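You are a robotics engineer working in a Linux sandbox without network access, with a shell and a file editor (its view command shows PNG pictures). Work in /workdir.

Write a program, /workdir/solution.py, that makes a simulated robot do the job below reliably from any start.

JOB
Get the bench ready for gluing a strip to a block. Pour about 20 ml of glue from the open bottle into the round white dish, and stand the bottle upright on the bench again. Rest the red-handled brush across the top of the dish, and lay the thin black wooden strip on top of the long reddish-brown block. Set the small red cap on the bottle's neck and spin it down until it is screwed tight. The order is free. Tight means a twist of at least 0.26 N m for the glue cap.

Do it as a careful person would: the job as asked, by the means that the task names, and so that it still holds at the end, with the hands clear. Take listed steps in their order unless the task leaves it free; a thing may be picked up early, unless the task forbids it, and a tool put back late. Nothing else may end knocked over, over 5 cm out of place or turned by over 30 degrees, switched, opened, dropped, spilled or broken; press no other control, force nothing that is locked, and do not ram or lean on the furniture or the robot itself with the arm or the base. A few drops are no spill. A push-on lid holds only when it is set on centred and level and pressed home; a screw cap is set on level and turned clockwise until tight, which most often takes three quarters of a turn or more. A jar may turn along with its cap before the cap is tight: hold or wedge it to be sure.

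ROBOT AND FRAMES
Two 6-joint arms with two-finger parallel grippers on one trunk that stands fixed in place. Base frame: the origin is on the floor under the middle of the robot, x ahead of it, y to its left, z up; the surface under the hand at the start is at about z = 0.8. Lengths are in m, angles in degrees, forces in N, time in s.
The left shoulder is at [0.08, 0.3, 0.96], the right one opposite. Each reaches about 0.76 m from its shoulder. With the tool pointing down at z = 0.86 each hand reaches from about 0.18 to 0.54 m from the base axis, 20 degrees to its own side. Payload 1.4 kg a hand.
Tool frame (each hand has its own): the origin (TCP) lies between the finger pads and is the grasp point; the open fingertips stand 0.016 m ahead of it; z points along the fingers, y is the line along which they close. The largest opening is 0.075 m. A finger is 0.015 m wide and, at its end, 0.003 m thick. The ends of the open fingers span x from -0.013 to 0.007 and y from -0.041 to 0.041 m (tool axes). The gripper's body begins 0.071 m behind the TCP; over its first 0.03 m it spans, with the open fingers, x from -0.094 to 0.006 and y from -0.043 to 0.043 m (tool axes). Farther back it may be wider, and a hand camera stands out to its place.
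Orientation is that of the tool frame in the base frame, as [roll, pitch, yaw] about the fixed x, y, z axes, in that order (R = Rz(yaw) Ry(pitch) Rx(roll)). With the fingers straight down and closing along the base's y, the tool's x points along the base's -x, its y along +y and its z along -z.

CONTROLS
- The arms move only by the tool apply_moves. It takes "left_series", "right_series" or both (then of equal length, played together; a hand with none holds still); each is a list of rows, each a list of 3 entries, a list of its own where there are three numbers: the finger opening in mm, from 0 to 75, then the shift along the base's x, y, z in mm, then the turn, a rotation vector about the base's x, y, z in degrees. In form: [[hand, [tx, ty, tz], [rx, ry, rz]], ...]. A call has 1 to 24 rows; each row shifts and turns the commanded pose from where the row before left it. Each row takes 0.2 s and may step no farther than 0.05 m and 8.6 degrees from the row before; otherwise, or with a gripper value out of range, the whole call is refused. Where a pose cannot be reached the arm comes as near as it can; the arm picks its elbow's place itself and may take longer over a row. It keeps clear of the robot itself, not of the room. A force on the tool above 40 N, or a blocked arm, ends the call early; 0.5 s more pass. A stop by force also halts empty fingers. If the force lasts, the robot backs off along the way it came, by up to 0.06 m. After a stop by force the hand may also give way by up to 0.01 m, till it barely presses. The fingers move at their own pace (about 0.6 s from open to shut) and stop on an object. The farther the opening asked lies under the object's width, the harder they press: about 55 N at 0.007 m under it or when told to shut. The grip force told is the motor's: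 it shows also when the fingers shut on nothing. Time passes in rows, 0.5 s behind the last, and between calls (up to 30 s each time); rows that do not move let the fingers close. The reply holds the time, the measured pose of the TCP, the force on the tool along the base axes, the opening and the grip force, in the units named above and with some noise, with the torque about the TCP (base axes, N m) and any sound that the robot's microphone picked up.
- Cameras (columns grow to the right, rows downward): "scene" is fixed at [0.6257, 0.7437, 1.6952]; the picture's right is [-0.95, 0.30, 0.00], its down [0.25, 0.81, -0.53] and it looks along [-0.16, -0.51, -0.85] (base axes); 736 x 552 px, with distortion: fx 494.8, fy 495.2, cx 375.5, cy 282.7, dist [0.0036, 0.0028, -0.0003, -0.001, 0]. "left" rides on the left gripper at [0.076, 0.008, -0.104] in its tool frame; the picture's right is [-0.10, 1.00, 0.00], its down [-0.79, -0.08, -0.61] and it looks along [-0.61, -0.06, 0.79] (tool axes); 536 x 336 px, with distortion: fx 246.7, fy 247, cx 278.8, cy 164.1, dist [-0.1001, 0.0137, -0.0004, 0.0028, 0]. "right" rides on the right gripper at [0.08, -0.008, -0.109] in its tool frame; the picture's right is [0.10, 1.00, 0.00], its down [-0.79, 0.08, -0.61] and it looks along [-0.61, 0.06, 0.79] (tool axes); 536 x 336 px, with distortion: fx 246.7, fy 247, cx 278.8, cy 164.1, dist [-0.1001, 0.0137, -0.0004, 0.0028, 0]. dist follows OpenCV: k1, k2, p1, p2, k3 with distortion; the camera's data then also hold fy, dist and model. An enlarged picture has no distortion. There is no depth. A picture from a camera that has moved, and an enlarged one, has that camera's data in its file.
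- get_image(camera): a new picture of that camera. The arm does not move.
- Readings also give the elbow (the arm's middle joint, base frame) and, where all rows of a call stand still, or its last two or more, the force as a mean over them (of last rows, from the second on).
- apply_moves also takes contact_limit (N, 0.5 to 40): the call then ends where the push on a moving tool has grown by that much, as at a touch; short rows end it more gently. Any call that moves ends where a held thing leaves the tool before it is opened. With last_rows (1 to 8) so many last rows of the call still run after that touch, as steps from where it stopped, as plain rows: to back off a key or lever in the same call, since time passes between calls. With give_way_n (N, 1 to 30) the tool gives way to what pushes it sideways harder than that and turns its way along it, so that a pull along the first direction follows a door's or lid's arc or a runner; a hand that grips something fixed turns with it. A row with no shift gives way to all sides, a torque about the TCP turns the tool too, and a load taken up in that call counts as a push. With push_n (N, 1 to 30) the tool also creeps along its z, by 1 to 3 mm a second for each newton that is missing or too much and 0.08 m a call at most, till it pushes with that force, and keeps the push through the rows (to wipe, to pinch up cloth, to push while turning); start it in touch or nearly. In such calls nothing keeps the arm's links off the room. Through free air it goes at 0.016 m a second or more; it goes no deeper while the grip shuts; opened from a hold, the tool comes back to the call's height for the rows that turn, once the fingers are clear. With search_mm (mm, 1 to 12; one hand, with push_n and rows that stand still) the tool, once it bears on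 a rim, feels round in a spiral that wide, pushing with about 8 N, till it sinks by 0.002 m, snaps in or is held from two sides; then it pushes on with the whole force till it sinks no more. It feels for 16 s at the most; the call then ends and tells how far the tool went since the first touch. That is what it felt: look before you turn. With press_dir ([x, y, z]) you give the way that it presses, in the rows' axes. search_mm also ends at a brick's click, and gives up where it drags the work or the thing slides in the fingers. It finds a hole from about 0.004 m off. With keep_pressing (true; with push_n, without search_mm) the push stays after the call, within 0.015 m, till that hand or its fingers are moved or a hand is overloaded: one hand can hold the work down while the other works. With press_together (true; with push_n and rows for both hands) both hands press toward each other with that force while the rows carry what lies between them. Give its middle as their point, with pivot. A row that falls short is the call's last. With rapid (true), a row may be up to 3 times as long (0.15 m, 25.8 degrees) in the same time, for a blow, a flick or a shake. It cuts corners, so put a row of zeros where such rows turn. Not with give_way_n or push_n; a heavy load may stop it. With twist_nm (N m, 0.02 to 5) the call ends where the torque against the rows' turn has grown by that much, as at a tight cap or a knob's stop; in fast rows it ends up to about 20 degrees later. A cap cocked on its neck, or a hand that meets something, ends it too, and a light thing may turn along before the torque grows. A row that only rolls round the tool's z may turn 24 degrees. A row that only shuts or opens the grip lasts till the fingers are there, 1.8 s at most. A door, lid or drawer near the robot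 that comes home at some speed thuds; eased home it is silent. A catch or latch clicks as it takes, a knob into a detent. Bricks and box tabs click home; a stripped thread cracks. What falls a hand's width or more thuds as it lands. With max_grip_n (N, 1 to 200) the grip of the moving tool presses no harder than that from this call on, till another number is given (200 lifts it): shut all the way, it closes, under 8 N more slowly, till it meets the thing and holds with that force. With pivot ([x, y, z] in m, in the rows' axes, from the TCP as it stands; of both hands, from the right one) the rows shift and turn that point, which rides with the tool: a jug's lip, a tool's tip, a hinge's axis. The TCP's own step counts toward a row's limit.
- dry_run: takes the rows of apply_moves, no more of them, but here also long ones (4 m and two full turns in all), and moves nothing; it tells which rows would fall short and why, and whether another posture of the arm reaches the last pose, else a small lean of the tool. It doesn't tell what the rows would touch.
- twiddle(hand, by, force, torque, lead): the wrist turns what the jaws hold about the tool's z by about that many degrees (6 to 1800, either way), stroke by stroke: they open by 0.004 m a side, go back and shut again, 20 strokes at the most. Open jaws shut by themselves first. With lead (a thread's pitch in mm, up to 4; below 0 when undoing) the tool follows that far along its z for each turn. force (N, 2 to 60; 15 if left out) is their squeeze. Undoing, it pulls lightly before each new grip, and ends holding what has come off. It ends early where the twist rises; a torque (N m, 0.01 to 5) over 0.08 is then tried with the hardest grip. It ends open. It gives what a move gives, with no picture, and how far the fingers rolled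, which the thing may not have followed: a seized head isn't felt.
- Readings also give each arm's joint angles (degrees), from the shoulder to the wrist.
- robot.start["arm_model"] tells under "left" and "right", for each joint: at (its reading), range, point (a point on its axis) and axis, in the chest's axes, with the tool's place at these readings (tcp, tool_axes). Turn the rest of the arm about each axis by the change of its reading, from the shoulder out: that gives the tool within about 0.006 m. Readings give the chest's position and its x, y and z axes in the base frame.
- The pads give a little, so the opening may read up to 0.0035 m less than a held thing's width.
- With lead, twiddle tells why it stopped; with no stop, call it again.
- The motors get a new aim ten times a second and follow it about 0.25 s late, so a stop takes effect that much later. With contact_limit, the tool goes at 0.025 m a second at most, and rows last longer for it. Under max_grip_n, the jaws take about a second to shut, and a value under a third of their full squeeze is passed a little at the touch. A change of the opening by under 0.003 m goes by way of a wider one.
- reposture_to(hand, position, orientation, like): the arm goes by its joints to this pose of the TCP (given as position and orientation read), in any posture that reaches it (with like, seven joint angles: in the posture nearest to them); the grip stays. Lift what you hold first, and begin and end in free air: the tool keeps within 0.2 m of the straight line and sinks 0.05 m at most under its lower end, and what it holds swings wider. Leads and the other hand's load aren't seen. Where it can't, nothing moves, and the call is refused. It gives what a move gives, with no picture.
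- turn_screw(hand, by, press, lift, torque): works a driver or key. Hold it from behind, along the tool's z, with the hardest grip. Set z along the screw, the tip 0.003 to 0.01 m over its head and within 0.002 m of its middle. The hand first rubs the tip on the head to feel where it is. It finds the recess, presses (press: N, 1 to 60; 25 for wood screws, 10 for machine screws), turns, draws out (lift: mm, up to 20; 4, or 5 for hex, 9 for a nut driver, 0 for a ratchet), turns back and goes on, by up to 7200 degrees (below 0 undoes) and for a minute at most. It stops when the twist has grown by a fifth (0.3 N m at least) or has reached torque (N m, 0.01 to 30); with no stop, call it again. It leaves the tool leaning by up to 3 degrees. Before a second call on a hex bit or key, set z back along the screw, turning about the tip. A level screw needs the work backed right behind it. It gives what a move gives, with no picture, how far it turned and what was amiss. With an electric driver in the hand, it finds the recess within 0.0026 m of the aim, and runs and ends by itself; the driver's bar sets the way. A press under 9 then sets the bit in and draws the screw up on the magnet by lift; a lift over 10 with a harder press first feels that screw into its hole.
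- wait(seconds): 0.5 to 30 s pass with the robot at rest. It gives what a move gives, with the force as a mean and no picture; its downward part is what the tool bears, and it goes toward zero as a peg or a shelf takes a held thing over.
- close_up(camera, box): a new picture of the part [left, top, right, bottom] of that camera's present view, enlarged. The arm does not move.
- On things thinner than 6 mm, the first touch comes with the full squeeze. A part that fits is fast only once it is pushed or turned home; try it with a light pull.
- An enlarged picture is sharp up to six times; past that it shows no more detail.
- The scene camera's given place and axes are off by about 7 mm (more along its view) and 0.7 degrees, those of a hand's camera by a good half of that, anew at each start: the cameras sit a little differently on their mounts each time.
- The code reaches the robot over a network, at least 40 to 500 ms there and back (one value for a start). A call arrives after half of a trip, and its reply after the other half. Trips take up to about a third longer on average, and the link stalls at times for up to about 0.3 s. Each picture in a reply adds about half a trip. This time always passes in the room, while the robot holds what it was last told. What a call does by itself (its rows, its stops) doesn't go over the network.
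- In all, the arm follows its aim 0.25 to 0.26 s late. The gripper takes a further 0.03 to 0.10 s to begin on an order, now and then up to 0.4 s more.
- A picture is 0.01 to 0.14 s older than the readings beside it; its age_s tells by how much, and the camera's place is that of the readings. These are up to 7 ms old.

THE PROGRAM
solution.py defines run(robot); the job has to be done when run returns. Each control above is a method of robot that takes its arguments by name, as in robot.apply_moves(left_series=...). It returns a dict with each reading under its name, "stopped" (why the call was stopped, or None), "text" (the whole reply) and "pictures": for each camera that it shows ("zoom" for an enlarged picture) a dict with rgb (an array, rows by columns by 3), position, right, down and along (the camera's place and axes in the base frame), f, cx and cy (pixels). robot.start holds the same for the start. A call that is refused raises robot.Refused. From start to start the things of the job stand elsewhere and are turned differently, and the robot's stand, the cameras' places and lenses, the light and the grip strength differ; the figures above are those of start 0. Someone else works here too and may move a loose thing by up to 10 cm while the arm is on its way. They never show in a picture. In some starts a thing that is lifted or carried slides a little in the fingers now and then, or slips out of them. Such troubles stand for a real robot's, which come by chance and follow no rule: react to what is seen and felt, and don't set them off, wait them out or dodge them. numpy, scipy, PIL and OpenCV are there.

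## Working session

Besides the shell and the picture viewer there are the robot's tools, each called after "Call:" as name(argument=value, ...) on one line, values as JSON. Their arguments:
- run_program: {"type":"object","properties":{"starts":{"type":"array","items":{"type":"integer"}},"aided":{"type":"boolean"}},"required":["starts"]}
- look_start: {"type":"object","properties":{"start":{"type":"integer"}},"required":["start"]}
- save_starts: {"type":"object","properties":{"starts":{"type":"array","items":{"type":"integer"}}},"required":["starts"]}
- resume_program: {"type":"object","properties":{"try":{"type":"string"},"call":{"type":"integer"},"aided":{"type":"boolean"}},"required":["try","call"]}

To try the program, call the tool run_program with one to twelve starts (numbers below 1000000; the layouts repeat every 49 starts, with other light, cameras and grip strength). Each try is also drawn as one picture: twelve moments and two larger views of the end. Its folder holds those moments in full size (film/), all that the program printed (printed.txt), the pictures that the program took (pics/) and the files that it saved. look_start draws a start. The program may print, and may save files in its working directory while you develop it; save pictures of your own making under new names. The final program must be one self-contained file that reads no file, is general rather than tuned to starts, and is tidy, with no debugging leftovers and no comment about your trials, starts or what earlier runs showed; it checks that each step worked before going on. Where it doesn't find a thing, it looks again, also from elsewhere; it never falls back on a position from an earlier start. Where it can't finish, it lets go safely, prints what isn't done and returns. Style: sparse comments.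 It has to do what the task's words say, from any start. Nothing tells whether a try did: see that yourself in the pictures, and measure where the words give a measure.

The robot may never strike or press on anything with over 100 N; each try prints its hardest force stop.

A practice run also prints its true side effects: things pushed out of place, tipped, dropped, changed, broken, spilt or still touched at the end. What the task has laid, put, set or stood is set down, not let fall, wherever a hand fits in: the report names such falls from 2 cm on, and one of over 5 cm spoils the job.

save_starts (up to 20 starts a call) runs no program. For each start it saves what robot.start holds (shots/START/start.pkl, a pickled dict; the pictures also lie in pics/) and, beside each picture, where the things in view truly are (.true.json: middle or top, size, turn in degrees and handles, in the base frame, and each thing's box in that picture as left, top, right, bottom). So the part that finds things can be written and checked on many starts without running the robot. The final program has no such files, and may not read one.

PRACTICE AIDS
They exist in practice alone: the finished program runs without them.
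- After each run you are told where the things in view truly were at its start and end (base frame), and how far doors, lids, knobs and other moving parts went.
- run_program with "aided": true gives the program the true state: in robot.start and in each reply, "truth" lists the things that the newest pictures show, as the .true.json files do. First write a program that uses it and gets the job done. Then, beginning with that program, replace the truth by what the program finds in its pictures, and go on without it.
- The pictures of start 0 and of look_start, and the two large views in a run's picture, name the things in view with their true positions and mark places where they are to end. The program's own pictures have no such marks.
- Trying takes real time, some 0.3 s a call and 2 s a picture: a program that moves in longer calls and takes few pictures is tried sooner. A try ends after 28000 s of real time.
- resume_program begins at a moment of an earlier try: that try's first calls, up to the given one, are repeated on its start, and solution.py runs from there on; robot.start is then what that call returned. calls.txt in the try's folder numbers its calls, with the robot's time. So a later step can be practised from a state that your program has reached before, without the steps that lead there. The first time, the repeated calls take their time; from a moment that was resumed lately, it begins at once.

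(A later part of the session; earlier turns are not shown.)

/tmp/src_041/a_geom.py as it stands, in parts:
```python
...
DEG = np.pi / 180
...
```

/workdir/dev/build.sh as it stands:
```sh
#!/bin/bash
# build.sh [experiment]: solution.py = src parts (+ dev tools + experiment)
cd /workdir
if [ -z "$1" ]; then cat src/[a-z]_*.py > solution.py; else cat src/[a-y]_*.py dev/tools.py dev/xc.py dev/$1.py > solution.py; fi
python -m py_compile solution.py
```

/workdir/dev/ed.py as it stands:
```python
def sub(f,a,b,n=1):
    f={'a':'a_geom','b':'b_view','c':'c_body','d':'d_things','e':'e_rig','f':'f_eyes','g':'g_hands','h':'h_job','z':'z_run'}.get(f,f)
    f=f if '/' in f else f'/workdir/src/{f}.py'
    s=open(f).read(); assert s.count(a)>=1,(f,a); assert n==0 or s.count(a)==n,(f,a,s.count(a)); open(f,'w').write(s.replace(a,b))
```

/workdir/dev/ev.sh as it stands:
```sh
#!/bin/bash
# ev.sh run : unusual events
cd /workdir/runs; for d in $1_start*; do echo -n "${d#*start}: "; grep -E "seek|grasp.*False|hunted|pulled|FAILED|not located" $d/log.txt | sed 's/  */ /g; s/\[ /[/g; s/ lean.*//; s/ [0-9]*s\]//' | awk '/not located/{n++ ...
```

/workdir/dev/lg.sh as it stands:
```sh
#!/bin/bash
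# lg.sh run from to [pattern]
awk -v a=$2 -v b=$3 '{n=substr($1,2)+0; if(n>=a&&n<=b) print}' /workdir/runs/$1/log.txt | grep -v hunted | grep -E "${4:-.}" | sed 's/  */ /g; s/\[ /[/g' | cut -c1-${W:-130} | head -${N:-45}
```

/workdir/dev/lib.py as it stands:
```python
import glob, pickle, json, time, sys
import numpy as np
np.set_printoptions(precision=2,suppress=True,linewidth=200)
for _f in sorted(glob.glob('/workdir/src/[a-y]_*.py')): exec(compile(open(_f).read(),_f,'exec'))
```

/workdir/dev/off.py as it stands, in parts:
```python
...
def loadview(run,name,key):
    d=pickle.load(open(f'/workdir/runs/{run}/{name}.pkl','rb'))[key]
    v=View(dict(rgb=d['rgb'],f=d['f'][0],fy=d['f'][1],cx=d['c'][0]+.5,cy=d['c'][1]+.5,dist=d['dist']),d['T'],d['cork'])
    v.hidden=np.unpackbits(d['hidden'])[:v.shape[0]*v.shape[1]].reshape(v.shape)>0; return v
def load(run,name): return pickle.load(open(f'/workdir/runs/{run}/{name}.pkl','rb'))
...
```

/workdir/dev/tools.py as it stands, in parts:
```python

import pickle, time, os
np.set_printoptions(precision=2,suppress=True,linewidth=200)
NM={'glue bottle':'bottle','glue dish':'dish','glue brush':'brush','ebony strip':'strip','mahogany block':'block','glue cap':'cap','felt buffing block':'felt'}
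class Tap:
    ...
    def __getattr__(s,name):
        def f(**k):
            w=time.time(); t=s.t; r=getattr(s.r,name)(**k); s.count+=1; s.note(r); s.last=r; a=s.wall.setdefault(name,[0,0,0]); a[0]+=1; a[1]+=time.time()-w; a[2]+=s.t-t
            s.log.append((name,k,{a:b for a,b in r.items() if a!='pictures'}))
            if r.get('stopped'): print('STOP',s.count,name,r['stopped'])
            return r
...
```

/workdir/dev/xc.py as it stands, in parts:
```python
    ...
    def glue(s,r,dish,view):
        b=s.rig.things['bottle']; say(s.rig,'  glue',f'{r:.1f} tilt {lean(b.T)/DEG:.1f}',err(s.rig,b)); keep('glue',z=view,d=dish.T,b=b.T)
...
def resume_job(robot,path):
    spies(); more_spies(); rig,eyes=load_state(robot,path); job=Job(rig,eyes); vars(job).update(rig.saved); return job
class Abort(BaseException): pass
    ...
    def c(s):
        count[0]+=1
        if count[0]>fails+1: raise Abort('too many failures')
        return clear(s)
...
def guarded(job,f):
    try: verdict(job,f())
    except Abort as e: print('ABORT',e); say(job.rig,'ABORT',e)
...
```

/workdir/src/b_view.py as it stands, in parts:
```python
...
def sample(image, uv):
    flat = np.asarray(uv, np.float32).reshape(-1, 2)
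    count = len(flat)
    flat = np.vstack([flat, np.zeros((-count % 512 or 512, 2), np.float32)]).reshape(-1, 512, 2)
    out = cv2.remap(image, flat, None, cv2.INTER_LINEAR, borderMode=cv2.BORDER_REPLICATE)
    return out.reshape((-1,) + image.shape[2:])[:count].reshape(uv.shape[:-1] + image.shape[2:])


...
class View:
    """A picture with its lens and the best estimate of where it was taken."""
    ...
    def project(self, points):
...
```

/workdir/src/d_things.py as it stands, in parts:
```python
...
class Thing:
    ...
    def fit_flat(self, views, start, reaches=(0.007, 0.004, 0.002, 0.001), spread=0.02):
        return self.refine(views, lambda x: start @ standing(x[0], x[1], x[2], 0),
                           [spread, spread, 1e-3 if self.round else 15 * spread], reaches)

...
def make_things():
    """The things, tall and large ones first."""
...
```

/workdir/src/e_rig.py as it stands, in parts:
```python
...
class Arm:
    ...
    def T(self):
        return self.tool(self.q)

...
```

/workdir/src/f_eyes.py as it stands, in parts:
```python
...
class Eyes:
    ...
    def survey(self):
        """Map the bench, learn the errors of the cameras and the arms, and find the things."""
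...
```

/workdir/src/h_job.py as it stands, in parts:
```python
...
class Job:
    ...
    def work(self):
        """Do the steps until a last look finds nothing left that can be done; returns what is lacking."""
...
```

View /tmp/v.png

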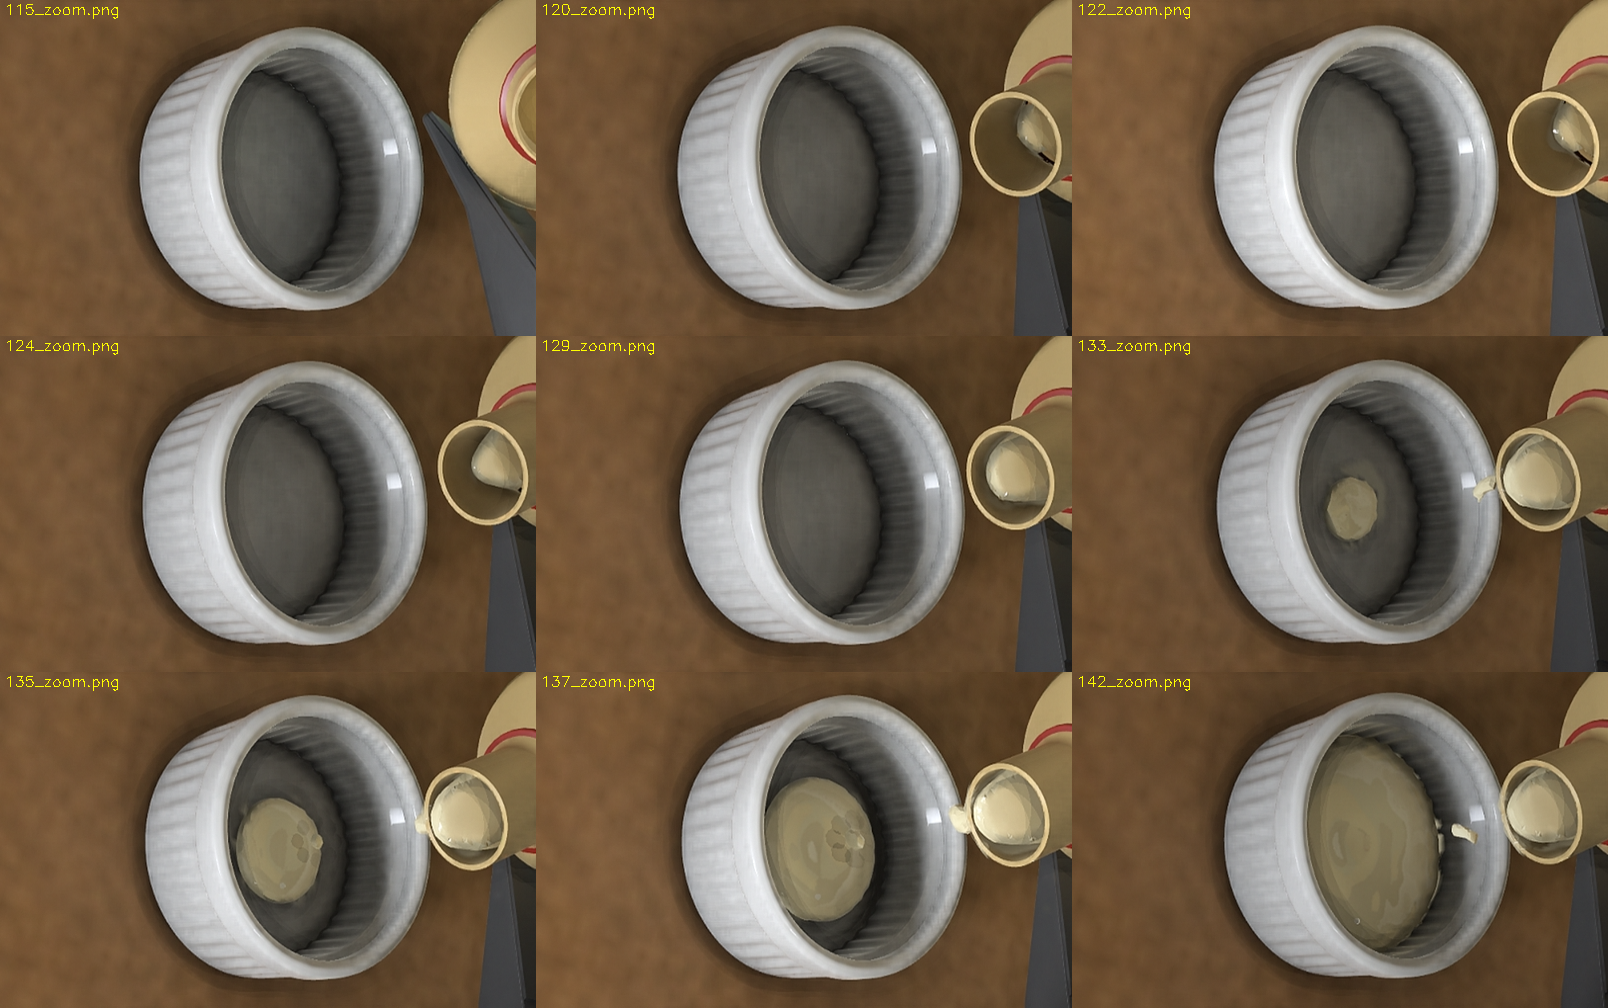

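```bash
cd /workdir/dev; cat > t21.py <<'E'
from off import *
dish=make_things()['dish']
def profile(view,T0):
    dish.T=T0; T,edged=dish.fit_flat([view],T0,(0.005,0.002,0.001))
    along=np.arange(-25,26,0.2); radius,height=29+np.minimum(along,0)+0.04*np.maximum(along-8,-8),7+np.maximum(along,0)
    away=T[:3,3]-view.T[:3,3]; angle=np.arctan2(away[1],away[0])+np.linspace(-75,75,51)[:,None]*DEG
    uv=view.project(T[:3,3]+np.stack([radius*np.cos(angle),radius*np.sin(angle),height+0*angle],-1)/1000)
    y=sample(view.tone[...,1],uv); y-=np.median(y[:,along>19]); l=sample(view.tone[...,2],uv); l-=np.median(l[:,along>19])
    return np.median(y[:,along<-3]),np.median(y[:,along<-21]),np.median(y[:,(along>3)&(along<8)]),np.median(l[:,along<-3])
for d in sorted(glob.glob('/workdir/runs/04[1-4]_start*')):
    if not os.path.exists(d+'/glue.pkl'): continue
    run=os.path.basename(d); v=loadview(run,'glue','z'); T=load(run,'glue')['d']
    fs=sorted(glob.glob(d+'/pics/*_zoom.png'),key=lambda f:int(os.path.basename(f).split('_')[0]))
    fs=[f for f in fs if cv2.imread(f).shape==v.rgb.shape and abs(json.load(open(f[:-3]+'json'))['f']-v.f[0])<1]
    e=[]
    for f in fs[1:4]:
        w=View(dict(rgb=cv2.imread(f)[...,::-1].copy(),f=v.f[0],cx=v.c[0]+.5,cy=v.c[1]+.5),v.T,v.cork); e.append(profile(w,T))
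    print(run,'empty',np.max(e,0) if e else '','full',np.array(profile(v,T)))
E
python t21.py
```

```text
041_start0 empty [ 0.01  0.01  0.01 -0.31] full [0.18 0.19 0.18 0.04]
041_start1 empty [ 0.02  0.02  0.02 -0.17] full [0.18 0.18 0.19 0.37]
041_start14 empty [ 0.02  0.03  0.01 -0.29] full [0.19 0.2  0.17 0.08]
041_start5 empty [ 0.02  0.02  0.01 -0.31] full [0.18 0.19 0.17 0.07]
044_start72 empty [ 0.03  0.03  0.02 -0.41] full [ 0.21  0.22  0.19 -0.03]
044_start73 empty [ 0.04  0.04  0.02 -0.34] full [0.21 0.22 0.19 0.04]
044_start74 empty [ 0.04  0.04  0.02 -0.36] full [0.19 0.19 0.2  0.07]
044_start75 empty [0.   0.   0.02 0.04] full [0.16 0.17 0.17 0.38]
044_start76 empty [ 0.01  0.02  0.   -0.29] full [0.18 0.18 0.17 0.03]
044_start77 empty [ 0.04  0.03  0.03 -0.26] full [0.19 0.19 0.2  0.12]
044_start78 empty [ 0.04  0.04  0.02 -0.35] full [0.21 0.22 0.19 0.08]
044_start79 empty [ 0.04  0.05  0.01 -0.39] full [ 0.22  0.23  0.19 -0.03]
044_start80 empty [ 0.05  0.05  0.04 -0.31] full [0.23 0.22 0.22 0.11]
044_start81 empty [ 0.02  0.01  0.03 -0.18] full [0.17 0.17 0.21 0.34]
044_start82 empty [ 0.04  0.04  0.02 -0.36] full [0.22 0.23 0.19 0.01]
044_start83 empty [ 0.09  0.09  0.06 -0.56] full [ 0.28  0.28  0.26 -0.11]
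```

```bash
cd /workdir/dev; cat > a_tmp.py <<'E'
from ed import sub
sub('f','''        border = 0.53 * max(np.median(yellow[:, along < -3]), 0.16)
''','''        floor = np.median(yellow[:, along < -3])
        border = 0.53 * floor if floor > 0.13 else 0.13
''')
sub('z','''    eyes.survey()
    for lack in Job(rig, eyes).work():
        print("NOT DONE:", lack)''','''    try:
        eyes.survey()
    except (Trouble, robot.Refused) as trouble:
        print(f"NOT DONE: the whole job; while looking over the bench, {trouble}")
        return
    for lack in Job(rig, eyes).work():
        print("NOT DONE:", lack)''')
E
python a_tmp.py; ./build.sh x18; cat cs.sh gl.sh pk.py
```

```text
#!/bin/bash
# cs.sh run : cap summary
cd /workdir/runs
for d in $1_start*; do echo -n "$d: "; awk '
$3=="grasp"&&$5=="cap"{printf "grip %s %s ", $4,$7}
$3=="step"{if($4+0>-12 && $6+0>4)printf "x"; if($4+0<-12&&($6+0>4||$4+0<-18.5)&&!ok){printf "ok(%s) ",$4; ok=1}}
$3=="steer"{if($4!="True")printf " NOSTEER"; if(n)printf "|"}
$3=="twist"{n++; printf " %d",$4*100}
$3=="FAILED"||$3=="ABORT"{$2="";printf " <%s>",substr($0,1,90)}
$3=="LACKS"{printf " %s %s",$2,$4}' $d/log.txt; echo; done
#!/bin/bash
cd /workdir/runs; for d in $1_start*; do echo -n "${d#*start}: "; grep -E "glue " $d/log.txt | awk '$4>0{printf "%s@%s ", $4,$6}' | cut -c1-200; done
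import sys,re,glob,numpy as np
np.set_printoptions(precision=1,suppress=True)
for d in sorted(glob.glob(f'/workdir/runs/{sys.argv[1]}_start*')):
    L=open(d+'/log.txt').read().split('\n'); out=[]; diffs=[]; cur=None; grip=''
    for l in L:
        if 'grasp' in l and ' cap ' in l: grip=' '.join(l.split()[3:7:3])
        if 'hold cap' in l: cur=None
        if 'peck' in l:
            n=[float(x) for x in re.findall(r'-?\d+\.?\d*',l.split('true')[1])]; diffs.append(np.array(n[:2])-n[2:4])
            if cur is None: cur=[None,None]; out.append(cur)
            cur[0]=n[2:4]
        if ' step ' in l and cur: cur[1]=float(l.split()[3])
    if diffs: print(d[-11:],grip,'bias',np.mean(diffs,0),len(diffs),' '.join(f'({a[0]:.1f},{a[1]:.1f}){"+" if z<-12 else ""}' for a,z in out))
```

Call:
run_program(starts=[11,13,84,85,86,87,88,54,50,124,128,132], aided=true)

```text
start 11: the program ran to its end; ended at 663 s after 361 calls; force stops 0; side effects: none; picture: runs/046_start11/film.png
truly, at the start (base frame, m): glue bottle middle [0.654, 0.099, 0.857], turned 96.0 degrees; glue dish middle [0.705, -0.041, 0.817], turned -46.0 degrees; cork-faced assembly bench top [0.64, 0.07, 0.8], turned -180.0 degrees; glue brush middle [0.743, 0.335, 0.808], turned -67.0 degrees; ebony strip middle [0.61, -0.003, 0.803], turned -60.0 degrees; mahogany block middle [0.645, -0.24, 0.809], turned -86.0 degrees; glue cap middle [0.631, 0.17, 0.812], turned -180.0 degrees; felt buffing block middle [0.801, 0.19, 0.815], turned -180.0 degrees
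truly, at the end (base frame, m): glue bottle middle [0.461, -0.106, 0.857], turned 107.0 degrees; glue dish middle [0.705, -0.041, 0.817], turned -46.0 degrees; cork-faced assembly bench top [0.64, 0.07, 0.8], turned -180.0 degrees; glue brush middle [0.798, 0.341, 0.808], turned -97.0 degrees; ebony strip middle [0.646, -0.24, 0.821], turned -122.0 degrees; mahogany block middle [0.645, -0.24, 0.809], turned -86.0 degrees; glue cap middle [0.461, -0.106, 0.906], turned -142.0 degrees
rest_brush: the brush is out of reach
rest_brush: the brush is out of reach
rest_brush: the brush is out of reach
rest_brush: the brush is out of reach
rest_brush: the brush is out of reach
rest_brush: the brush is out of reach
ABORT too many failures

start 13: the program ran to its end; ended at 553 s after 292 calls; force stops 0; side effects: none; picture: runs/046_start13/film.png
truly, at the start (base frame, m): glue bottle middle [0.602, 0.0, 0.857], turned 28.0 degrees; glue dish middle [0.717, -0.23, 0.817], turned 149.0 degrees; cork-faced assembly bench top [0.49, -0.03, 0.8], turned -180.0 degrees; glue brush middle [0.51, 0.22, 0.808], turned 15.0 degrees; ebony strip middle [0.338, -0.148, 0.803], turned -94.0 degrees; mahogany block middle [0.49, -0.259, 0.809], turned 80.0 degrees; glue cap middle [0.521, 0.07, 0.812], turned -180.0 degrees; felt buffing block middle [0.691, 0.09, 0.815], turned -180.0 degrees
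truly, at the end (base frame, m): glue bottle middle [0.345, -0.252, 0.857], turned 39.0 degrees; glue dish middle [0.717, -0.23, 0.817], turned 149.0 degrees; cork-faced assembly bench top [0.49, -0.03, 0.8], turned -180.0 degrees; glue brush middle [0.716, -0.226, 0.842], turned -5.0 degrees; ebony strip middle [0.491, -0.263, 0.821], turned -100.0 degrees; mahogany block middle [0.49, -0.259, 0.809], turned 80.0 degrees; glue cap middle [0.345, -0.252, 0.905], turned 171.0 degrees
lacks [] poured 19.9 cpu 90 wall 1014

start 84: the program ran to its end; ended at 544 s after 302 calls; force stops 0; side effects: none; picture: runs/046_start84/film.png
truly, at the start (base frame, m): glue bottle middle [0.704, 0.034, 0.857], turned -174.0 degrees; glue dish middle [0.672, -0.202, 0.817], turned -54.0 degrees; cork-faced assembly bench top [0.59, 0.07, 0.8], turned -180.0 degrees; glue brush middle [0.585, 0.347, 0.808], turned 112.0 degrees; ebony strip middle [0.481, 0.011, 0.803], turned 131.0 degrees; mahogany block middle [0.439, -0.153, 0.809], turned 22.0 degrees; glue cap middle [0.541, 0.17, 0.812], turned -180.0 degrees; felt buffing block middle [0.711, 0.19, 0.815], turned -180.0 degrees
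truly, at the end (base frame, m): glue bottle middle [0.458, 0.067, 0.857], turned -156.0 degrees; glue dish middle [0.672, -0.202, 0.817], turned -54.0 degrees; cork-faced assembly bench top [0.59, 0.07, 0.8], turned -180.0 degrees; glue brush middle [0.676, -0.203, 0.842], turned -16.0 degrees; ebony strip middle [0.439, -0.151, 0.821], turned -176.0 degrees; mahogany block middle [0.439, -0.153, 0.809], turned 22.0 degrees; glue cap middle [0.458, 0.067, 0.906], turned -113.0 degrees
lacks [] poured 18.3 cpu 84 wall 1128

start 85: the program ran to its end; ended at 603 s after 286 calls; force stops 0; side effects: none; picture: runs/046_start85/film.png
truly, at the start (base frame, m): glue bottle middle [0.515, 0.2, 0.857], turned 156.0 degrees; glue dish middle [0.614, 0.13, 0.817], turned 40.0 degrees; cork-faced assembly bench top [0.54, 0.12, 0.8], turned -180.0 degrees; glue brush middle [0.361, 0.435, 0.808], turned 51.0 degrees; ebony strip middle [0.333, 0.185, 0.803], turned 112.0 degrees; mahogany block middle [0.543, -0.096, 0.809], turned -49.0 degrees; glue cap middle [0.42, 0.322, 0.812], turned -180.0 degrees; felt buffing block middle [0.59, 0.342, 0.815], turned -180.0 degrees
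truly, at the end (base frame, m): glue bottle middle [0.443, 0.1, 0.857], turned 149.0 degrees; glue dish middle [0.614, 0.13, 0.817], turned 40.0 degrees; cork-faced assembly bench top [0.54, 0.12, 0.8], turned -180.0 degrees; glue brush middle [0.616, 0.128, 0.842], turned -16.0 degrees; ebony strip middle [0.544, -0.097, 0.821], turned -40.0 degrees; mahogany block middle [0.543, -0.096, 0.809], turned -49.0 degrees; glue cap middle [0.443, 0.1, 0.906], turned -115.0 degrees; felt buffing block middle [0.59, 0.342, 0.815], turned -180.0 degrees
pour: the bottle has slid in the fingers
lacks [] poured 18.3 cpu 91 wall 1427

start 86: the program ran to its end; ended at 554 s after 300 calls; force stops 0; side effects: none; picture: runs/046_start86/film.png
truly, at the start (base frame, m): glue bottle middle [0.395, -0.111, 0.857], turned 30.0 degrees; glue dish middle [0.543, -0.123, 0.817], turned -63.0 degrees; cork-faced assembly bench top [0.59, 0.02, 0.8], turned -180.0 degrees; glue brush middle [0.47, 0.088, 0.808], turned -13.0 degrees; ebony strip middle [0.402, -0.265, 0.803], turned 104.0 degrees; mahogany block middle [0.555, -0.399, 0.809], turned 62.0 degrees; glue cap middle [0.47, 0.014, 0.812], turned -180.0 degrees; felt buffing block middle [0.64, 0.034, 0.815], turned -180.0 degrees
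truly, at the end (base frame, m): glue bottle middle [0.379, -0.142, 0.857], turned 49.0 degrees; glue dish middle [0.543, -0.123, 0.817], turned -63.0 degrees; cork-faced assembly bench top [0.59, 0.02, 0.8], turned -180.0 degrees; glue brush middle [0.547, -0.123, 0.842], turned -48.0 degrees; ebony strip middle [0.556, -0.398, 0.821], turned 62.0 degrees; mahogany block middle [0.555, -0.399, 0.809], turned 62.0 degrees; glue cap middle [0.379, -0.142, 0.906], turned -49.0 degrees
lacks [] poured 22.0 cpu 91 wall 1123

start 87: the program ran to its end; ended at 527 s after 285 calls; force stops 0; side effects: none; picture: runs/046_start87/film.png
truly, at the start (base frame, m): glue bottle middle [0.615, 0.089, 0.857], turned 9.0 degrees; glue dish middle [0.524, -0.029, 0.817], turned -99.0 degrees; cork-faced assembly bench top [0.59, 0.02, 0.8], turned -180.0 degrees; glue brush middle [0.404, 0.408, 0.808], turned 54.0 degrees; ebony strip middle [0.416, 0.122, 0.803], turned -9.0 degrees; mahogany block middle [0.468, -0.27, 0.809], turned -32.0 degrees; glue cap middle [0.47, 0.232, 0.812], turned -180.0 degrees; felt buffing block middle [0.64, 0.252, 0.815], turned -180.0 degrees
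truly, at the end (base frame, m): glue bottle middle [0.416, 0.064, 0.857], turned -39.0 degrees; glue dish middle [0.524, -0.029, 0.817], turned -99.0 degrees; cork-faced assembly bench top [0.59, 0.02, 0.8], turned -180.0 degrees; glue brush middle [0.534, -0.032, 0.842], turned -8.0 degrees; ebony strip middle [0.467, -0.269, 0.821], turned -31.0 degrees; mahogany block middle [0.468, -0.27, 0.809], turned -32.0 degrees; glue cap middle [0.416, 0.064, 0.906], turned -124.0 degrees
lacks [] poured 18.8 cpu 93 wall 1018

start 88: the program ran to its end; ended at 532 s after 228 calls; force stops 0; side effects: none; picture: runs/046_start88/film.png
truly, at the start (base frame, m): glue bottle middle [0.372, -0.007, 0.857], turned -107.0 degrees; glue dish middle [0.485, -0.046, 0.817], turned 47.0 degrees; cork-faced assembly bench top [0.59, 0.07, 0.8], turned -180.0 degrees; glue brush middle [0.526, 0.287, 0.808], turned 29.0 degrees; ebony strip middle [0.331, 0.089, 0.803], turned 34.0 degrees; mahogany block middle [0.531, -0.244, 0.809], turned -1.0 degrees; glue cap middle [0.411, 0.17, 0.812], turned -180.0 degrees; felt buffing block middle [0.581, 0.19, 0.815], turned -180.0 degrees
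truly, at the end (base frame, m): glue bottle middle [0.352, -0.006, 0.857], turned -107.0 degrees; glue dish middle [0.485, -0.046, 0.817], turned 47.0 degrees; cork-faced assembly bench top [0.59, 0.07, 0.8], turned -180.0 degrees; glue brush middle [0.491, -0.052, 0.842], turned -40.0 degrees; ebony strip middle [0.53, -0.243, 0.821], turned -1.0 degrees; mahogany block middle [0.531, -0.244, 0.809], turned -1.0 degrees; glue cap middle [0.352, -0.006, 0.906], turned -124.0 degrees
lacks [] poured 18.3 cpu 92 wall 952

start 54: the program ran to its end; ended at 782 s after 372 calls; force stops 0; side effects: none; picture: runs/046_start54/film.png
truly, at the start (base frame, m): glue bottle middle [0.606, 0.102, 0.857], turned -17.0 degrees; glue dish middle [0.534, -0.16, 0.817], turned 3.0 degrees; cork-faced assembly bench top [0.54, 0.07, 0.8], turned -180.0 degrees; glue brush middle [0.382, 0.274, 0.808], turned 5.0 degrees; ebony strip middle [0.263, -0.071, 0.803], turned -97.0 degrees; mahogany block middle [0.362, -0.045, 0.809], turned -107.0 degrees; glue cap middle [0.42, 0.221, 0.812], turned -180.0 degrees; felt buffing block middle [0.59, 0.241, 0.815], turned -180.0 degrees
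truly, at the end (base frame, m): glue bottle middle [0.473, -0.041, 0.857], turned -30.0 degrees; glue dish middle [0.534, -0.16, 0.817], turned 3.0 degrees; cork-faced assembly bench top [0.54, 0.07, 0.8], turned -180.0 degrees; glue brush middle [0.537, -0.158, 0.842], turned 40.0 degrees; ebony strip middle [0.361, -0.048, 0.821], turned -107.0 degrees; mahogany block middle [0.362, -0.045, 0.809], turned -107.0 degrees; glue cap middle [0.473, -0.041, 0.906], turned -69.0 degrees
pour: the bottle has slid in the fingers
STOP 283 apply_moves stopped in row 19 (left hand): the held thing left the tool; the commanded pose is now the measured one
rest_brush: a move was stopped: stopped in row 19 (left hand): the held thing left the tool; the commanded pose is now the measured one
STOP 311 apply_moves stopped in row 10 (left hand): the held thing left the tool; the commanded pose is now the measured one
rest_brush: a move was stopped: stopped in row 10 (left hand): the held thing left the tool; the commanded pose is now the measured one
STOP 336 apply_moves stopped in row 17 (left hand): the held thing left the tool; the commanded pose is now the measured one
rest_brush: a move was stopped: stopped in row 17 (left hand): the held thing left the tool; the commanded pose is now the measured one
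lacks [] poured 19.9 cpu 129 wall 1338

start 50: the program did not end by itself; ended at 67 s after 34 calls; force stops 0; side effects: none; picture: runs/046_start50/film.png
truly, at the start (base frame, m): glue bottle middle [0.423, 0.109, 0.857], turned 100.0 degrees; glue dish middle [0.639, -0.141, 0.817], turned -142.0 degrees; cork-faced assembly bench top [0.54, 0.07, 0.8], turned -180.0 degrees; glue brush middle [0.545, 0.365, 0.808], turned 62.0 degrees; ebony strip middle [0.388, -0.087, 0.803], turned 82.0 degrees; mahogany block middle [0.379, -0.267, 0.809], turned -96.0 degrees; glue cap middle [0.469, 0.17, 0.812], turned -180.0 degrees; felt buffing block middle [0.639, 0.19, 0.815], turned -180.0 degrees
truly, at the end (base frame, m): glue bottle middle [0.423, 0.109, 0.857], turned 100.0 degrees; glue dish middle [0.639, -0.141, 0.817], turned -142.0 degrees; cork-faced assembly bench top [0.54, 0.07, 0.8], turned -180.0 degrees; glue brush middle [0.545, 0.365, 0.808], turned 62.0 degrees; ebony strip middle [0.475, -0.077, 0.803], turned 101.0 degrees; mahogany block middle [0.379, -0.267, 0.809], turned -96.0 degrees; glue cap middle [0.469, 0.17, 0.812], turned -180.0 degrees; felt buffing block middle [0.639, 0.19, 0.815], turned -180.0 degrees

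start 124: the program ran to its end; ended at 593 s after 288 calls; force stops 0; side effects: none; picture: runs/046_start124/film.png
truly, at the start (base frame, m): glue bottle middle [0.603, -0.145, 0.857], turned -161.0 degrees; glue dish middle [0.634, -0.279, 0.817], turned -145.0 degrees; cork-faced assembly bench top [0.59, 0.02, 0.8], turned -180.0 degrees; glue brush middle [0.404, 0.137, 0.808], turned -41.0 degrees; ebony strip middle [0.477, -0.353, 0.803], turned -122.0 degrees; mahogany block middle [0.427, -0.473, 0.809], turned -159.0 degrees; glue cap middle [0.47, -0.072, 0.812], turned -180.0 degrees; felt buffing block middle [0.64, -0.052, 0.815], turned -180.0 degrees
truly, at the end (base frame, m): glue bottle middle [0.423, -0.179, 0.857], turned -160.0 degrees; glue dish middle [0.634, -0.279, 0.817], turned -145.0 degrees; cork-faced assembly bench top [0.59, 0.02, 0.8], turned -180.0 degrees; glue brush middle [0.638, -0.281, 0.842], turned -153.0 degrees; ebony strip middle [0.426, -0.473, 0.821], turned -159.0 degrees; mahogany block middle [0.427, -0.473, 0.809], turned -159.0 degrees; glue cap middle [0.423, -0.179, 0.906], turned -116.0 degrees
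lacks [] poured 20.9 cpu 91 wall 1095

start 128: the program ran to its end; ended at 546 s after 316 calls; force stops 0; side effects: none; picture: runs/046_start128/film.png
truly, at the start (base frame, m): glue bottle middle [0.59, -0.077, 0.857], turned -124.0 degrees; glue dish middle [0.647, -0.184, 0.817], turned -102.0 degrees; cork-faced assembly bench top [0.64, 0.02, 0.8], turned -180.0 degrees; glue brush middle [0.399, 0.141, 0.808], turned -88.0 degrees; ebony strip middle [0.439, -0.124, 0.803], turned -101.0 degrees; mahogany block middle [0.527, -0.355, 0.809], turned 60.0 degrees; glue cap middle [0.52, 0.053, 0.812], turned -180.0 degrees; felt buffing block middle [0.69, 0.073, 0.815], turned -180.0 degrees
truly, at the end (base frame, m): glue bottle middle [0.47, -0.073, 0.857], turned -133.0 degrees; glue dish middle [0.647, -0.184, 0.817], turned -101.0 degrees; cork-faced assembly bench top [0.64, 0.02, 0.8], turned -180.0 degrees; glue brush middle [0.653, -0.182, 0.841], turned -168.0 degrees; ebony strip middle [0.527, -0.356, 0.821], turned -120.0 degrees; mahogany block middle [0.527, -0.355, 0.809], turned 60.0 degrees; glue cap middle [0.47, -0.073, 0.906], turned -125.0 degrees
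lacks [] poured 19.9 cpu 85 wall 939

start 132: the program ran to its end; ended at 488 s after 258 calls; force stops 0; side effects: none; picture: runs/046_start132/film.png
truly, at the start (base frame, m): glue bottle middle [0.612, -0.163, 0.857], turned -89.0 degrees; glue dish middle [0.647, -0.268, 0.817], turned 176.0 degrees; cork-faced assembly bench top [0.64, 0.12, 0.8], turned -180.0 degrees; glue brush middle [0.533, 0.159, 0.808], turned -143.0 degrees; ebony strip middle [0.392, -0.19, 0.803], turned 96.0 degrees; mahogany block middle [0.438, -0.43, 0.809], turned -148.0 degrees; glue cap middle [0.52, 0.021, 0.812], turned -180.0 degrees; felt buffing block middle [0.69, 0.041, 0.815], turned -180.0 degrees
truly, at the end (base frame, m): glue bottle middle [0.468, -0.107, 0.857], turned -98.0 degrees; glue dish middle [0.647, -0.268, 0.817], turned 176.0 degrees; cork-faced assembly bench top [0.64, 0.12, 0.8], turned -180.0 degrees; glue brush middle [0.654, -0.271, 0.841], turned 152.0 degrees; ebony strip middle [0.472, -0.407, 0.821], turned 32.0 degrees; mahogany block middle [0.438, -0.43, 0.809], turned -149.0 degrees; glue cap middle [0.468, -0.107, 0.906], turned -115.0 degrees
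lacks [] poured 21.5 cpu 84 wall 913
```

```bash
cd /workdir/runs; cat 046_start50/printed.txt | tail; tail -8 046_start50/log.txt | cut -c1-200; tail -4 046_start50/calls.txt; ls -la --time-style=full-iso 046_start50 | tail -12; cd ../dev; ./cs.sh 046; ./ev.sh 046
```

```text
[21 32s] survey bottle [ 1.5 -1.   0. ] lean 0/0 | dish [0.9 0.8 0.5] lean 0/0 | block [2.2 1.4 0. ] -0d lean 0/0 | brush [-1.6 -3.6  0. ] 1d lean 0/0 | cap [ 1.1 -0.1  0. ] lean 0/0 | strip [1.4 0.4 
[21 32s] BEGIN lay_strip
[27 54s]   confirm strip 0.00 0.02 bare 1.00 [-85.2  -8.4   0.5] -19d lean 0/0 was [-85.2  -8.4   0.5] -19d lean 0/0
[28 54s]   seek strip True [1.2 0.8 0.5] 0d lean 0/0
[29 56s] grasp right strip tilt 0 x 0 False [1.2 0.8 0.5] 0d lean 0/0 w 0.0442 drift [ 0.6 -2.8 -0.6]
31 60.2 s apply_moves
32 60.5 s get_image
33 63.2 s apply_moves
34 66.8 s get_image
total 8760
drwxr-xr-x   4 agent agent    4096 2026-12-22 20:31:29.613318377 +0000 .
drwxr-xr-x 143 agent agent    4096 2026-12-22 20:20:12.045289799 +0000 ..
-rw-r--r--   1 agent agent  563985 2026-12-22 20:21:08.466592491 +0000 c27_strip.pkl
-rw-r--r--   1 agent agent     687 1970-01-01 00:00:00.000000000 +0000 calls.txt
drwxr-xr-x   2 agent agent    4096 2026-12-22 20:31:29.601318377 +0000 film
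-rw-r--r--   1 agent agent 1305013 1970-01-01 00:00:00.000000000 +0000 film.png
-rw-r--r--   1 agent agent     547 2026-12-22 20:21:12.813292362 +0000 log.txt
drwxr-xr-x   2 agent agent    4096 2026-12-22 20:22:10.161294781 +0000 pics
-rw-r--r--   1 agent agent       0 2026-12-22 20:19:34.029288195 +0000 printed.txt
-rw-r--r--   1 agent agent  112773 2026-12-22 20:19:33.630349339 +0000 solution.py
-rw-r--r--   1 agent agent 6955021 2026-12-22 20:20:49.711890497 +0000 state_21_lay_strip.pkl
046_start11: grip left 42 xxxxok(-18.7)  6 7 5 5| 5 5 6 6| 6 8 7 7| 8 7 4 6| 28 32 41 49 <[360  FAILED rest_brush the brush is out of reach> <[361  FAILED rest_brush the brush is out of reach> <[361  FAILED rest_brush the brush is out of reach> <[361  FAILED rest_brush the brush is out of reach> <[361  FAILED rest_brush the brush is out of reach> <[361  FAILED rest_brush the brush is out of reach> <[361  ABORT too many failures>
046_start124: grip right 15 ok(-18.5)  4 6 6 8| 8 4 6 10| 6 8 8 8| 6 6 5 4| 26 31 40 44 50 589s] []
046_start128: grip left 30 xxxxok(-18.6)  3 4 5 6| 2 3 8 7| 2 4 4 6| 3 3 6 5| 28 34 38 53 544s] []
046_start13: grip right 30 xok(-18.2)  9 6 8 4| 8 6 5 -3| 7 6 8 7| 4 3 5 6| 22 30 40 46 46 69 551s] []
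046_start132: grip right 30 ok(-18.6)  8 8 8 7| 8 6 7 7| 6 7 4 8| 5 6 6 6| 35 40 49 52 485s] []
046_start50: 
046_start54:  <[56  FAILED pour the bottle has slid in the fingers>grip left 30 ok(-18.5)  4 4 6 7| 8 6 6 4| 8 5 7 6| 5 7 8 7| 20 24 30 36 43 46 <[284  FAILED rest_brush a move was stopped: stopped in row 19 (left hand): the held thing > <[312  FAILED rest_brush a move was stopped: stopped in row 10 (left hand): the held thing > <[337  FAILED rest_brush a move was stopped: stopped in row 17 (left hand): the held thing > 779s] []
046_start84: grip left 15 ok(-17.3)  1 4 4 8| 6 3 4 8| 4 6 8 6| 4 6 5 6| 23 31 40 45 542s] []
046_start85:  <[61  FAILED pour the bottle has slid in the fingers>grip left 15 ok(-18.2)  6 6 2 6| 6 6 5 9| 3 8 7 6| 5 5 10 6| 27 32 38 48 50 600s] []
046_start86: grip right 15 xxxxxok(-18.6)  6 6 8 3| 2 3 4 4| 4 6 4 7| 5 4 3 5| 36 44 46 50 553s] []
046_start87: grip left 15 xok(-18.3)  6 4 7 6 NOSTEER| 5 2 6 8| 6 4 4 7| 5 4 6 8| 26 30 34 44 49 525s] []
046_start88: grip left 15 ok(-18.6)  2 4 2 8| 4 4 6 8| 8 2 8 6| 4 6 6 8| 26 32 36 42 51 529s] []
11: [310 seek brush True [-0.8 4. 0. ] -1d; [310 pulled brush [0.75 0.34 0.8 ] [-0.8 4. 0. ] -1d; [313 pulled brush [0.75 0.34 0.8 ] [-0.8 4. 0. ] -1d; [322 seek brush False [-1.8 0.9 0. ] 0d; [322 pulled brush [0.76 0.34 0.8 ] [-1.8 0.9 0. ] 0d; [326 hunted brush [-1.8 0.9 0. ] 0d; [336 seek brush True [0.3 3.6 0. ] -1d; [336 pulled brush [0.78 0.34 0.8 ] [0.3 3.6 0. ] -1d; [348 seek brush True [-0.1 3. 0. ] -1d; [348 p
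124: unlocated 
128: unlocated 
13: [258 seek brush True [-2.2 -2.9 0. ] -1d; [259 grasp left brush tilt 0 x 6 False [-2.2 -2.9 0. ] -1d; unlocated 1
132: unlocated 
50: [28 seek strip True [1.2 0.8 0.5] 0d; [29 grasp right strip tilt 0 x 0 False [1.2 0.8 0.5] 0d; unlocated 
54: [56 FAILED pour the bottle has slid in the fingers; [284 FAILED rest_brush a move was stopped: stopped in row 19 (left hand): the held thing left the tool; the commanded pose is now the measured one; [286 seek brush True [-2.3 -0.9 3. ] -1d; [298 seek brush True [-0.6 -2.7 3. ] -0d; [298 pulled brush [0.56 0.14 0.8 ] [-0.6 -2.7 3. ] -0d; [312 FAILED rest_brush a move was stopped: stopped in row 10 (left hand): the he
84: unlocated 
85: [61 FAILED pour the bottle has slid in the fingers; unlocated 
86: [28 seek strip False [-5.1 -69.8 0.5] -0d; [29 grasp right strip tilt -15 x -3 False [-5.1 -69.8 0.5] -0d; [34 seek strip True [4.7 0.8 0.5] -5d; [34 hunted strip [4.7 0.8 0.5] -5d; [136 seek brush True [0.1 1.2 0. ] 1d; [147 seek brush True [0. 1.4 0. ] 1d; [154 seek brush True [0.2 1.3 0. ] 1d; [166 seek brush True [0.3 1.2 0. ] 1d; [179 seek brush True [0.1 1.3 0. ] 1d; [191 seek brush True [0.1 1.3 0. ] 1d; unloc
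87: [254 seek brush True [-2.4 -2.1 0. ] 1d; [255 grasp left brush tilt 30 x 0 False [-2.4 -2.1 0. ] 1d; unlocated 
88: unlocated 
```

```bash
cd /workdir/dev; ls ../runs/046_start50/pics | tail -4; python - <<'E'
s=open('tools.py').read()
s=s.replace("import pickle, time, os\n","import pickle, time, os, faulthandler\nHANG=[]\ndef rearm():\n    if not HANG: HANG.append(open('hang.txt','w'))\n    faulthandler.dump_traceback_later(240,file=HANG[0])\n")
s=s.replace("w=time.time(); t=s.t; r=getattr(s.r,name)(**k);","w=time.time(); t=s.t; rearm(); r=getattr(s.r,name)(**k); rearm();")
open('tools.py','w').write(s)
E
cat > x20.py <<'E'
def run(robot):
    job=resume_job(robot,'/workdir/runs/046_start50/state_21_lay_strip.pkl')
    guarded(job,job.lay_strip)
E
./build.sh x20; W=170 N=70 ./lg.sh 046_start54 268 372 "grasp|hold|seek|pull|FAIL|lowered|END"
```

```text
041_right.json
041_right.png
043_right.json
043_right.png
[279 583s] hold brush 0.67 change [-2.2 -0.3 -0.6] [-0. 1. -0.] belief [-2. -1.4 -0. ] -1d lean 0/1 w 0.0244
[279 583s] grasp left brush tilt 50 x -3 True [-2. -1.4 0. ] -1d lean 0/1 w 0.0244 drift [-0.5 -0.8 2.3]
[281 587s] hold brush 0.77 change [-0.8 0.1 -0. ] [0. 0. -0.] belief [-1.6 -1.2 -0.3] -1d lean 0/1 w 0.0244
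[284 600s] FAILED rest_brush a move was stopped: stopped in row 19 (left hand): the held thing left the tool; the commanded pose is now the measured one
[286 600s] seek brush True [-2.3 -0.9 3. ] -1d lean 0/178
[298 630s] seek brush True [-0.6 -2.7 3. ] -0d lean 0/178
[298 630s] pulled brush [0.56 0.14 0.8 ] [-0.6 -2.7 3. ] -0d lean 0/178
[308 651s] hold brush 0.73 change [-0.7 -0.4 -1.4] [-0. 1. -0.] belief [-3.8 -1.9 3. ] 3d lean 0/178 w 0.0248
[308 651s] grasp left brush tilt 50 x -3 True [-3.8 -1.9 3. ] 3d lean 0/178 w 0.0248 drift [0.7 -1.7 -0.4]
[310 655s] hold brush 0.74 change [-1.1 -0.3 -0.3] [0. 0. -0.] belief [-4.1 -1.2 2.3] 3d lean 1/178 w 0.0248
[312 661s] FAILED rest_brush a move was stopped: stopped in row 10 (left hand): the held thing left the tool; the commanded pose is now the measured one
[314 661s] seek brush True [0.7 -3.6 0. ] 1d lean 0/0
[322 683s] seek brush True [0.7 -4.3 0. ] -0d lean 0/0
[322 683s] pulled brush [0.48 0.12 0.8 ] [0.7 -4.3 0. ] -0d lean 0/0
[332 705s] hold brush 0.94 change [-2.3 0.3 2.6] [0. 1. -0.] belief [0.7 -3.3 -0. ] 0d lean 0/0 w 0.0246
[332 705s] grasp left brush tilt 15 x 3 True [0.7 -3.3 0. ] 0d lean 0/0 w 0.0246 drift [0.4 -1.2 -0.5]
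[335 710s] hold brush 0.89 change [-0.4 0.1 0. ] [-0. -0. -0.] belief [0.9 -2.7 0.6] 0d lean 0/1 w 0.0246
[337 717s] FAILED rest_brush a move was stopped: stopped in row 17 (left hand): the held thing left the tool; the commanded pose is now the measured one
[339 717s] seek brush True [-1.9 -1. 0. ] 0d lean 0/0
[353 747s] hold brush 0.96 change [-1.2 0.1 1.2] [0. 2. 0.] belief [-2. -1.6 -0. ] 0d lean 0/0 w 0.0246
[353 747s] grasp right brush tilt 30 x 0 True [-2. -1.6 0. ] 0d lean 0/0 w 0.0246 drift [1.6 -2.4 1.9]
[356 752s] hold brush 0.95 change [-0.2 0. 0.1] [0. -0. 0.] belief [-2.5 -1.4 -0. ] 0d lean 0/0 w 0.0246
[359 761s] hold brush 0.91 change [0.5 0. -2.5] [0. -2. -0.] belief [-1.5 -2.9 2.7] 1d lean 0/2 w 0.0246
[363 769s] lowered [0.1 -0.2 0.9] [-1.3 -2.9 -1.1] 0d lean 0/1
[367 774s] END rest_brush
```

Call:
resume_program(try="046_start50", call=21, aided=true)

```text
start 50: the program ran to its end; ended at 83 s after 32 calls; force stops 0; side effects: none; picture: runs/047_start50/film.png
truly, at the start (base frame, m): glue bottle middle [0.423, 0.109, 0.857], turned 100.0 degrees; glue dish middle [0.639, -0.141, 0.817], turned -142.0 degrees; cork-faced assembly bench top [0.54, 0.07, 0.8], turned -180.0 degrees; glue brush middle [0.545, 0.365, 0.808], turned 62.0 degrees; ebony strip middle [0.388, -0.087, 0.803], turned 82.0 degrees; mahogany block middle [0.379, -0.267, 0.809], turned -96.0 degrees; glue cap middle [0.469, 0.17, 0.812], turned -180.0 degrees; felt buffing block middle [0.639, 0.19, 0.815], turned -180.0 degrees
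truly, at the end (base frame, m): glue bottle middle [0.423, 0.109, 0.857], turned 100.0 degrees; glue dish middle [0.639, -0.141, 0.817], turned -142.0 degrees; cork-faced assembly bench top [0.54, 0.07, 0.8], turned -180.0 degrees; glue brush middle [0.545, 0.365, 0.808], turned 62.0 degrees; ebony strip middle [0.381, -0.27, 0.821], turned 84.0 degrees; mahogany block middle [0.379, -0.267, 0.809], turned -96.0 degrees; glue cap middle [0.469, 0.17, 0.812], turned -180.0 degrees
lacks None poured 0.0 cpu 5 wall 50
```

```bash
free -m; nproc; cat /sys/fs/cgroup/memory.events /sys/fs/cgroup/memory.max /sys/fs/cgroup/memory.peak 2>&1; dmesg 2>&1 | tail -5; ps aux --sort=-%cpu | head -8 | cut -c1-200; cd /workdir/runs; ls -la --time-style=full-iso 046_start50/pics | tail -8; for d in 046_start*; do echo $d $(stat -c %y $d/solution.py | cut -c12-19) $(stat -c %y $d/log.txt | cut -c12-19) $(stat -c %y $d | cut -c12-19); done; python -c "import cv2,scipy,numpy; print(cv2.__version__,scipy.__version__,numpy.__version__, cv2.getNumThreads())"; head -20 /workdir/src/a_geom.py
```

```text
               total        used        free      shared  buff/cache   available
Mem:            3984         364        3281          13         572        3620
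Swap:              0           0           0
2
cat: /sys/fs/cgroup/memory.events: No such file or directory
cat: /sys/fs/cgroup/memory.max: No such file or directory
cat: /sys/fs/cgroup/memory.peak: No such file or directory
bash: line 178: dmesg: command not found
USER       PID %CPU %MEM    VSZ   RSS TTY      STAT START   TIME COMMAND
root      8351  0.5  0.0      0     0 ?        I    20:31   0:09 [kdamond.0]
root         1  0.4  0.3  66764 14256 ?        S<Ll 12:57   2:20 /process_api --firecracker-init --addr 0.0.0.0:2024 --max-ws-buffer-size 32768 --block-local-connections --log-vsock-port 5002 --contro
root        51  0.2  0.0      0     0 ?        S    12:57   1:03 [kswapd0]
root     31930  0.1  0.0      0     0 ?        I    20:41   0:01 [kworker/0:0-virtio_vsock]
root     17996  0.0  0.0      0     0 ?        I    20:46   0:00 [kworker/1:0-events_freezable]
root     24409  0.0  0.0      0     0 ?        I    20:52   0:00 [kworker/0:1-events_power_efficient]
-rw-r--r-- 1 agent agent    276 1970-01-01 00:00:00.000000000 +0000 035_right.json
-rw-r--r-- 1 agent agent 214713 1970-01-01 00:00:00.000000000 +0000 035_right.png
-rw-r--r-- 1 agent agent    199 1970-01-01 00:00:00.000000000 +0000 036_zoom.json
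-rw-r--r-- 1 agent agent 479401 1970-01-01 00:00:00.000000000 +0000 036_zoom.png
-rw-r--r-- 1 agent agent    276 1970-01-01 00:00:00.000000000 +0000 041_right.json
-rw-r--r-- 1 agent agent 217562 1970-01-01 00:00:00.000000000 +0000 041_right.png
-rw-r--r-- 1 agent agent    278 1970-01-01 00:00:00.000000000 +0000 043_right.json
-rw-r--r-- 1 agent agent 215754 1970-01-01 00:00:00.000000000 +0000 043_right.png
046_start11 20:18:39 20:51:13 20:51:42
046_start124 20:20:12 20:49:54 20:50:32
046_start128 20:18:43 20:45:31 20:46:01
046_start13 20:18:49 20:46:58 20:47:20
046_start132 20:19:24 20:45:37 20:46:11
046_start50 20:19:33 20:21:12 20:31:29
046_start54 20:20:09 20:54:35 20:55:24
046_start84 20:18:51 20:46:53 20:47:15
046_start85 20:20:01 20:48:37 20:49:34
046_start86 20:19:28 20:47:50 20:48:17
046_start87 20:19:32 20:46:47 20:47:12
046_start88 20:20:05 20:47:29 20:48:01
4.12.0 1.16.1 2.3.5 2
"""Pour glue into the dish, cap the bottle, lay the strip on the block and rest the brush on the dish.

The arms' readings are off by degrees, so the bench's cork is mapped first and every
hand picture is located on that map. Things are found by fitting their shapes to the pictures.
"""
import copy

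import cv2
import numpy as np
from scipy.optimize import least_squares
from scipy.spatial.distance import cdist
from scipy.spatial.transform import Rotation

DEG = np.pi / 180
BENCH = 0.8
UP = np.array([0.0, 0.0, 1.0])


class Trouble(Exception):
    """A step could not be done as planned."""
```

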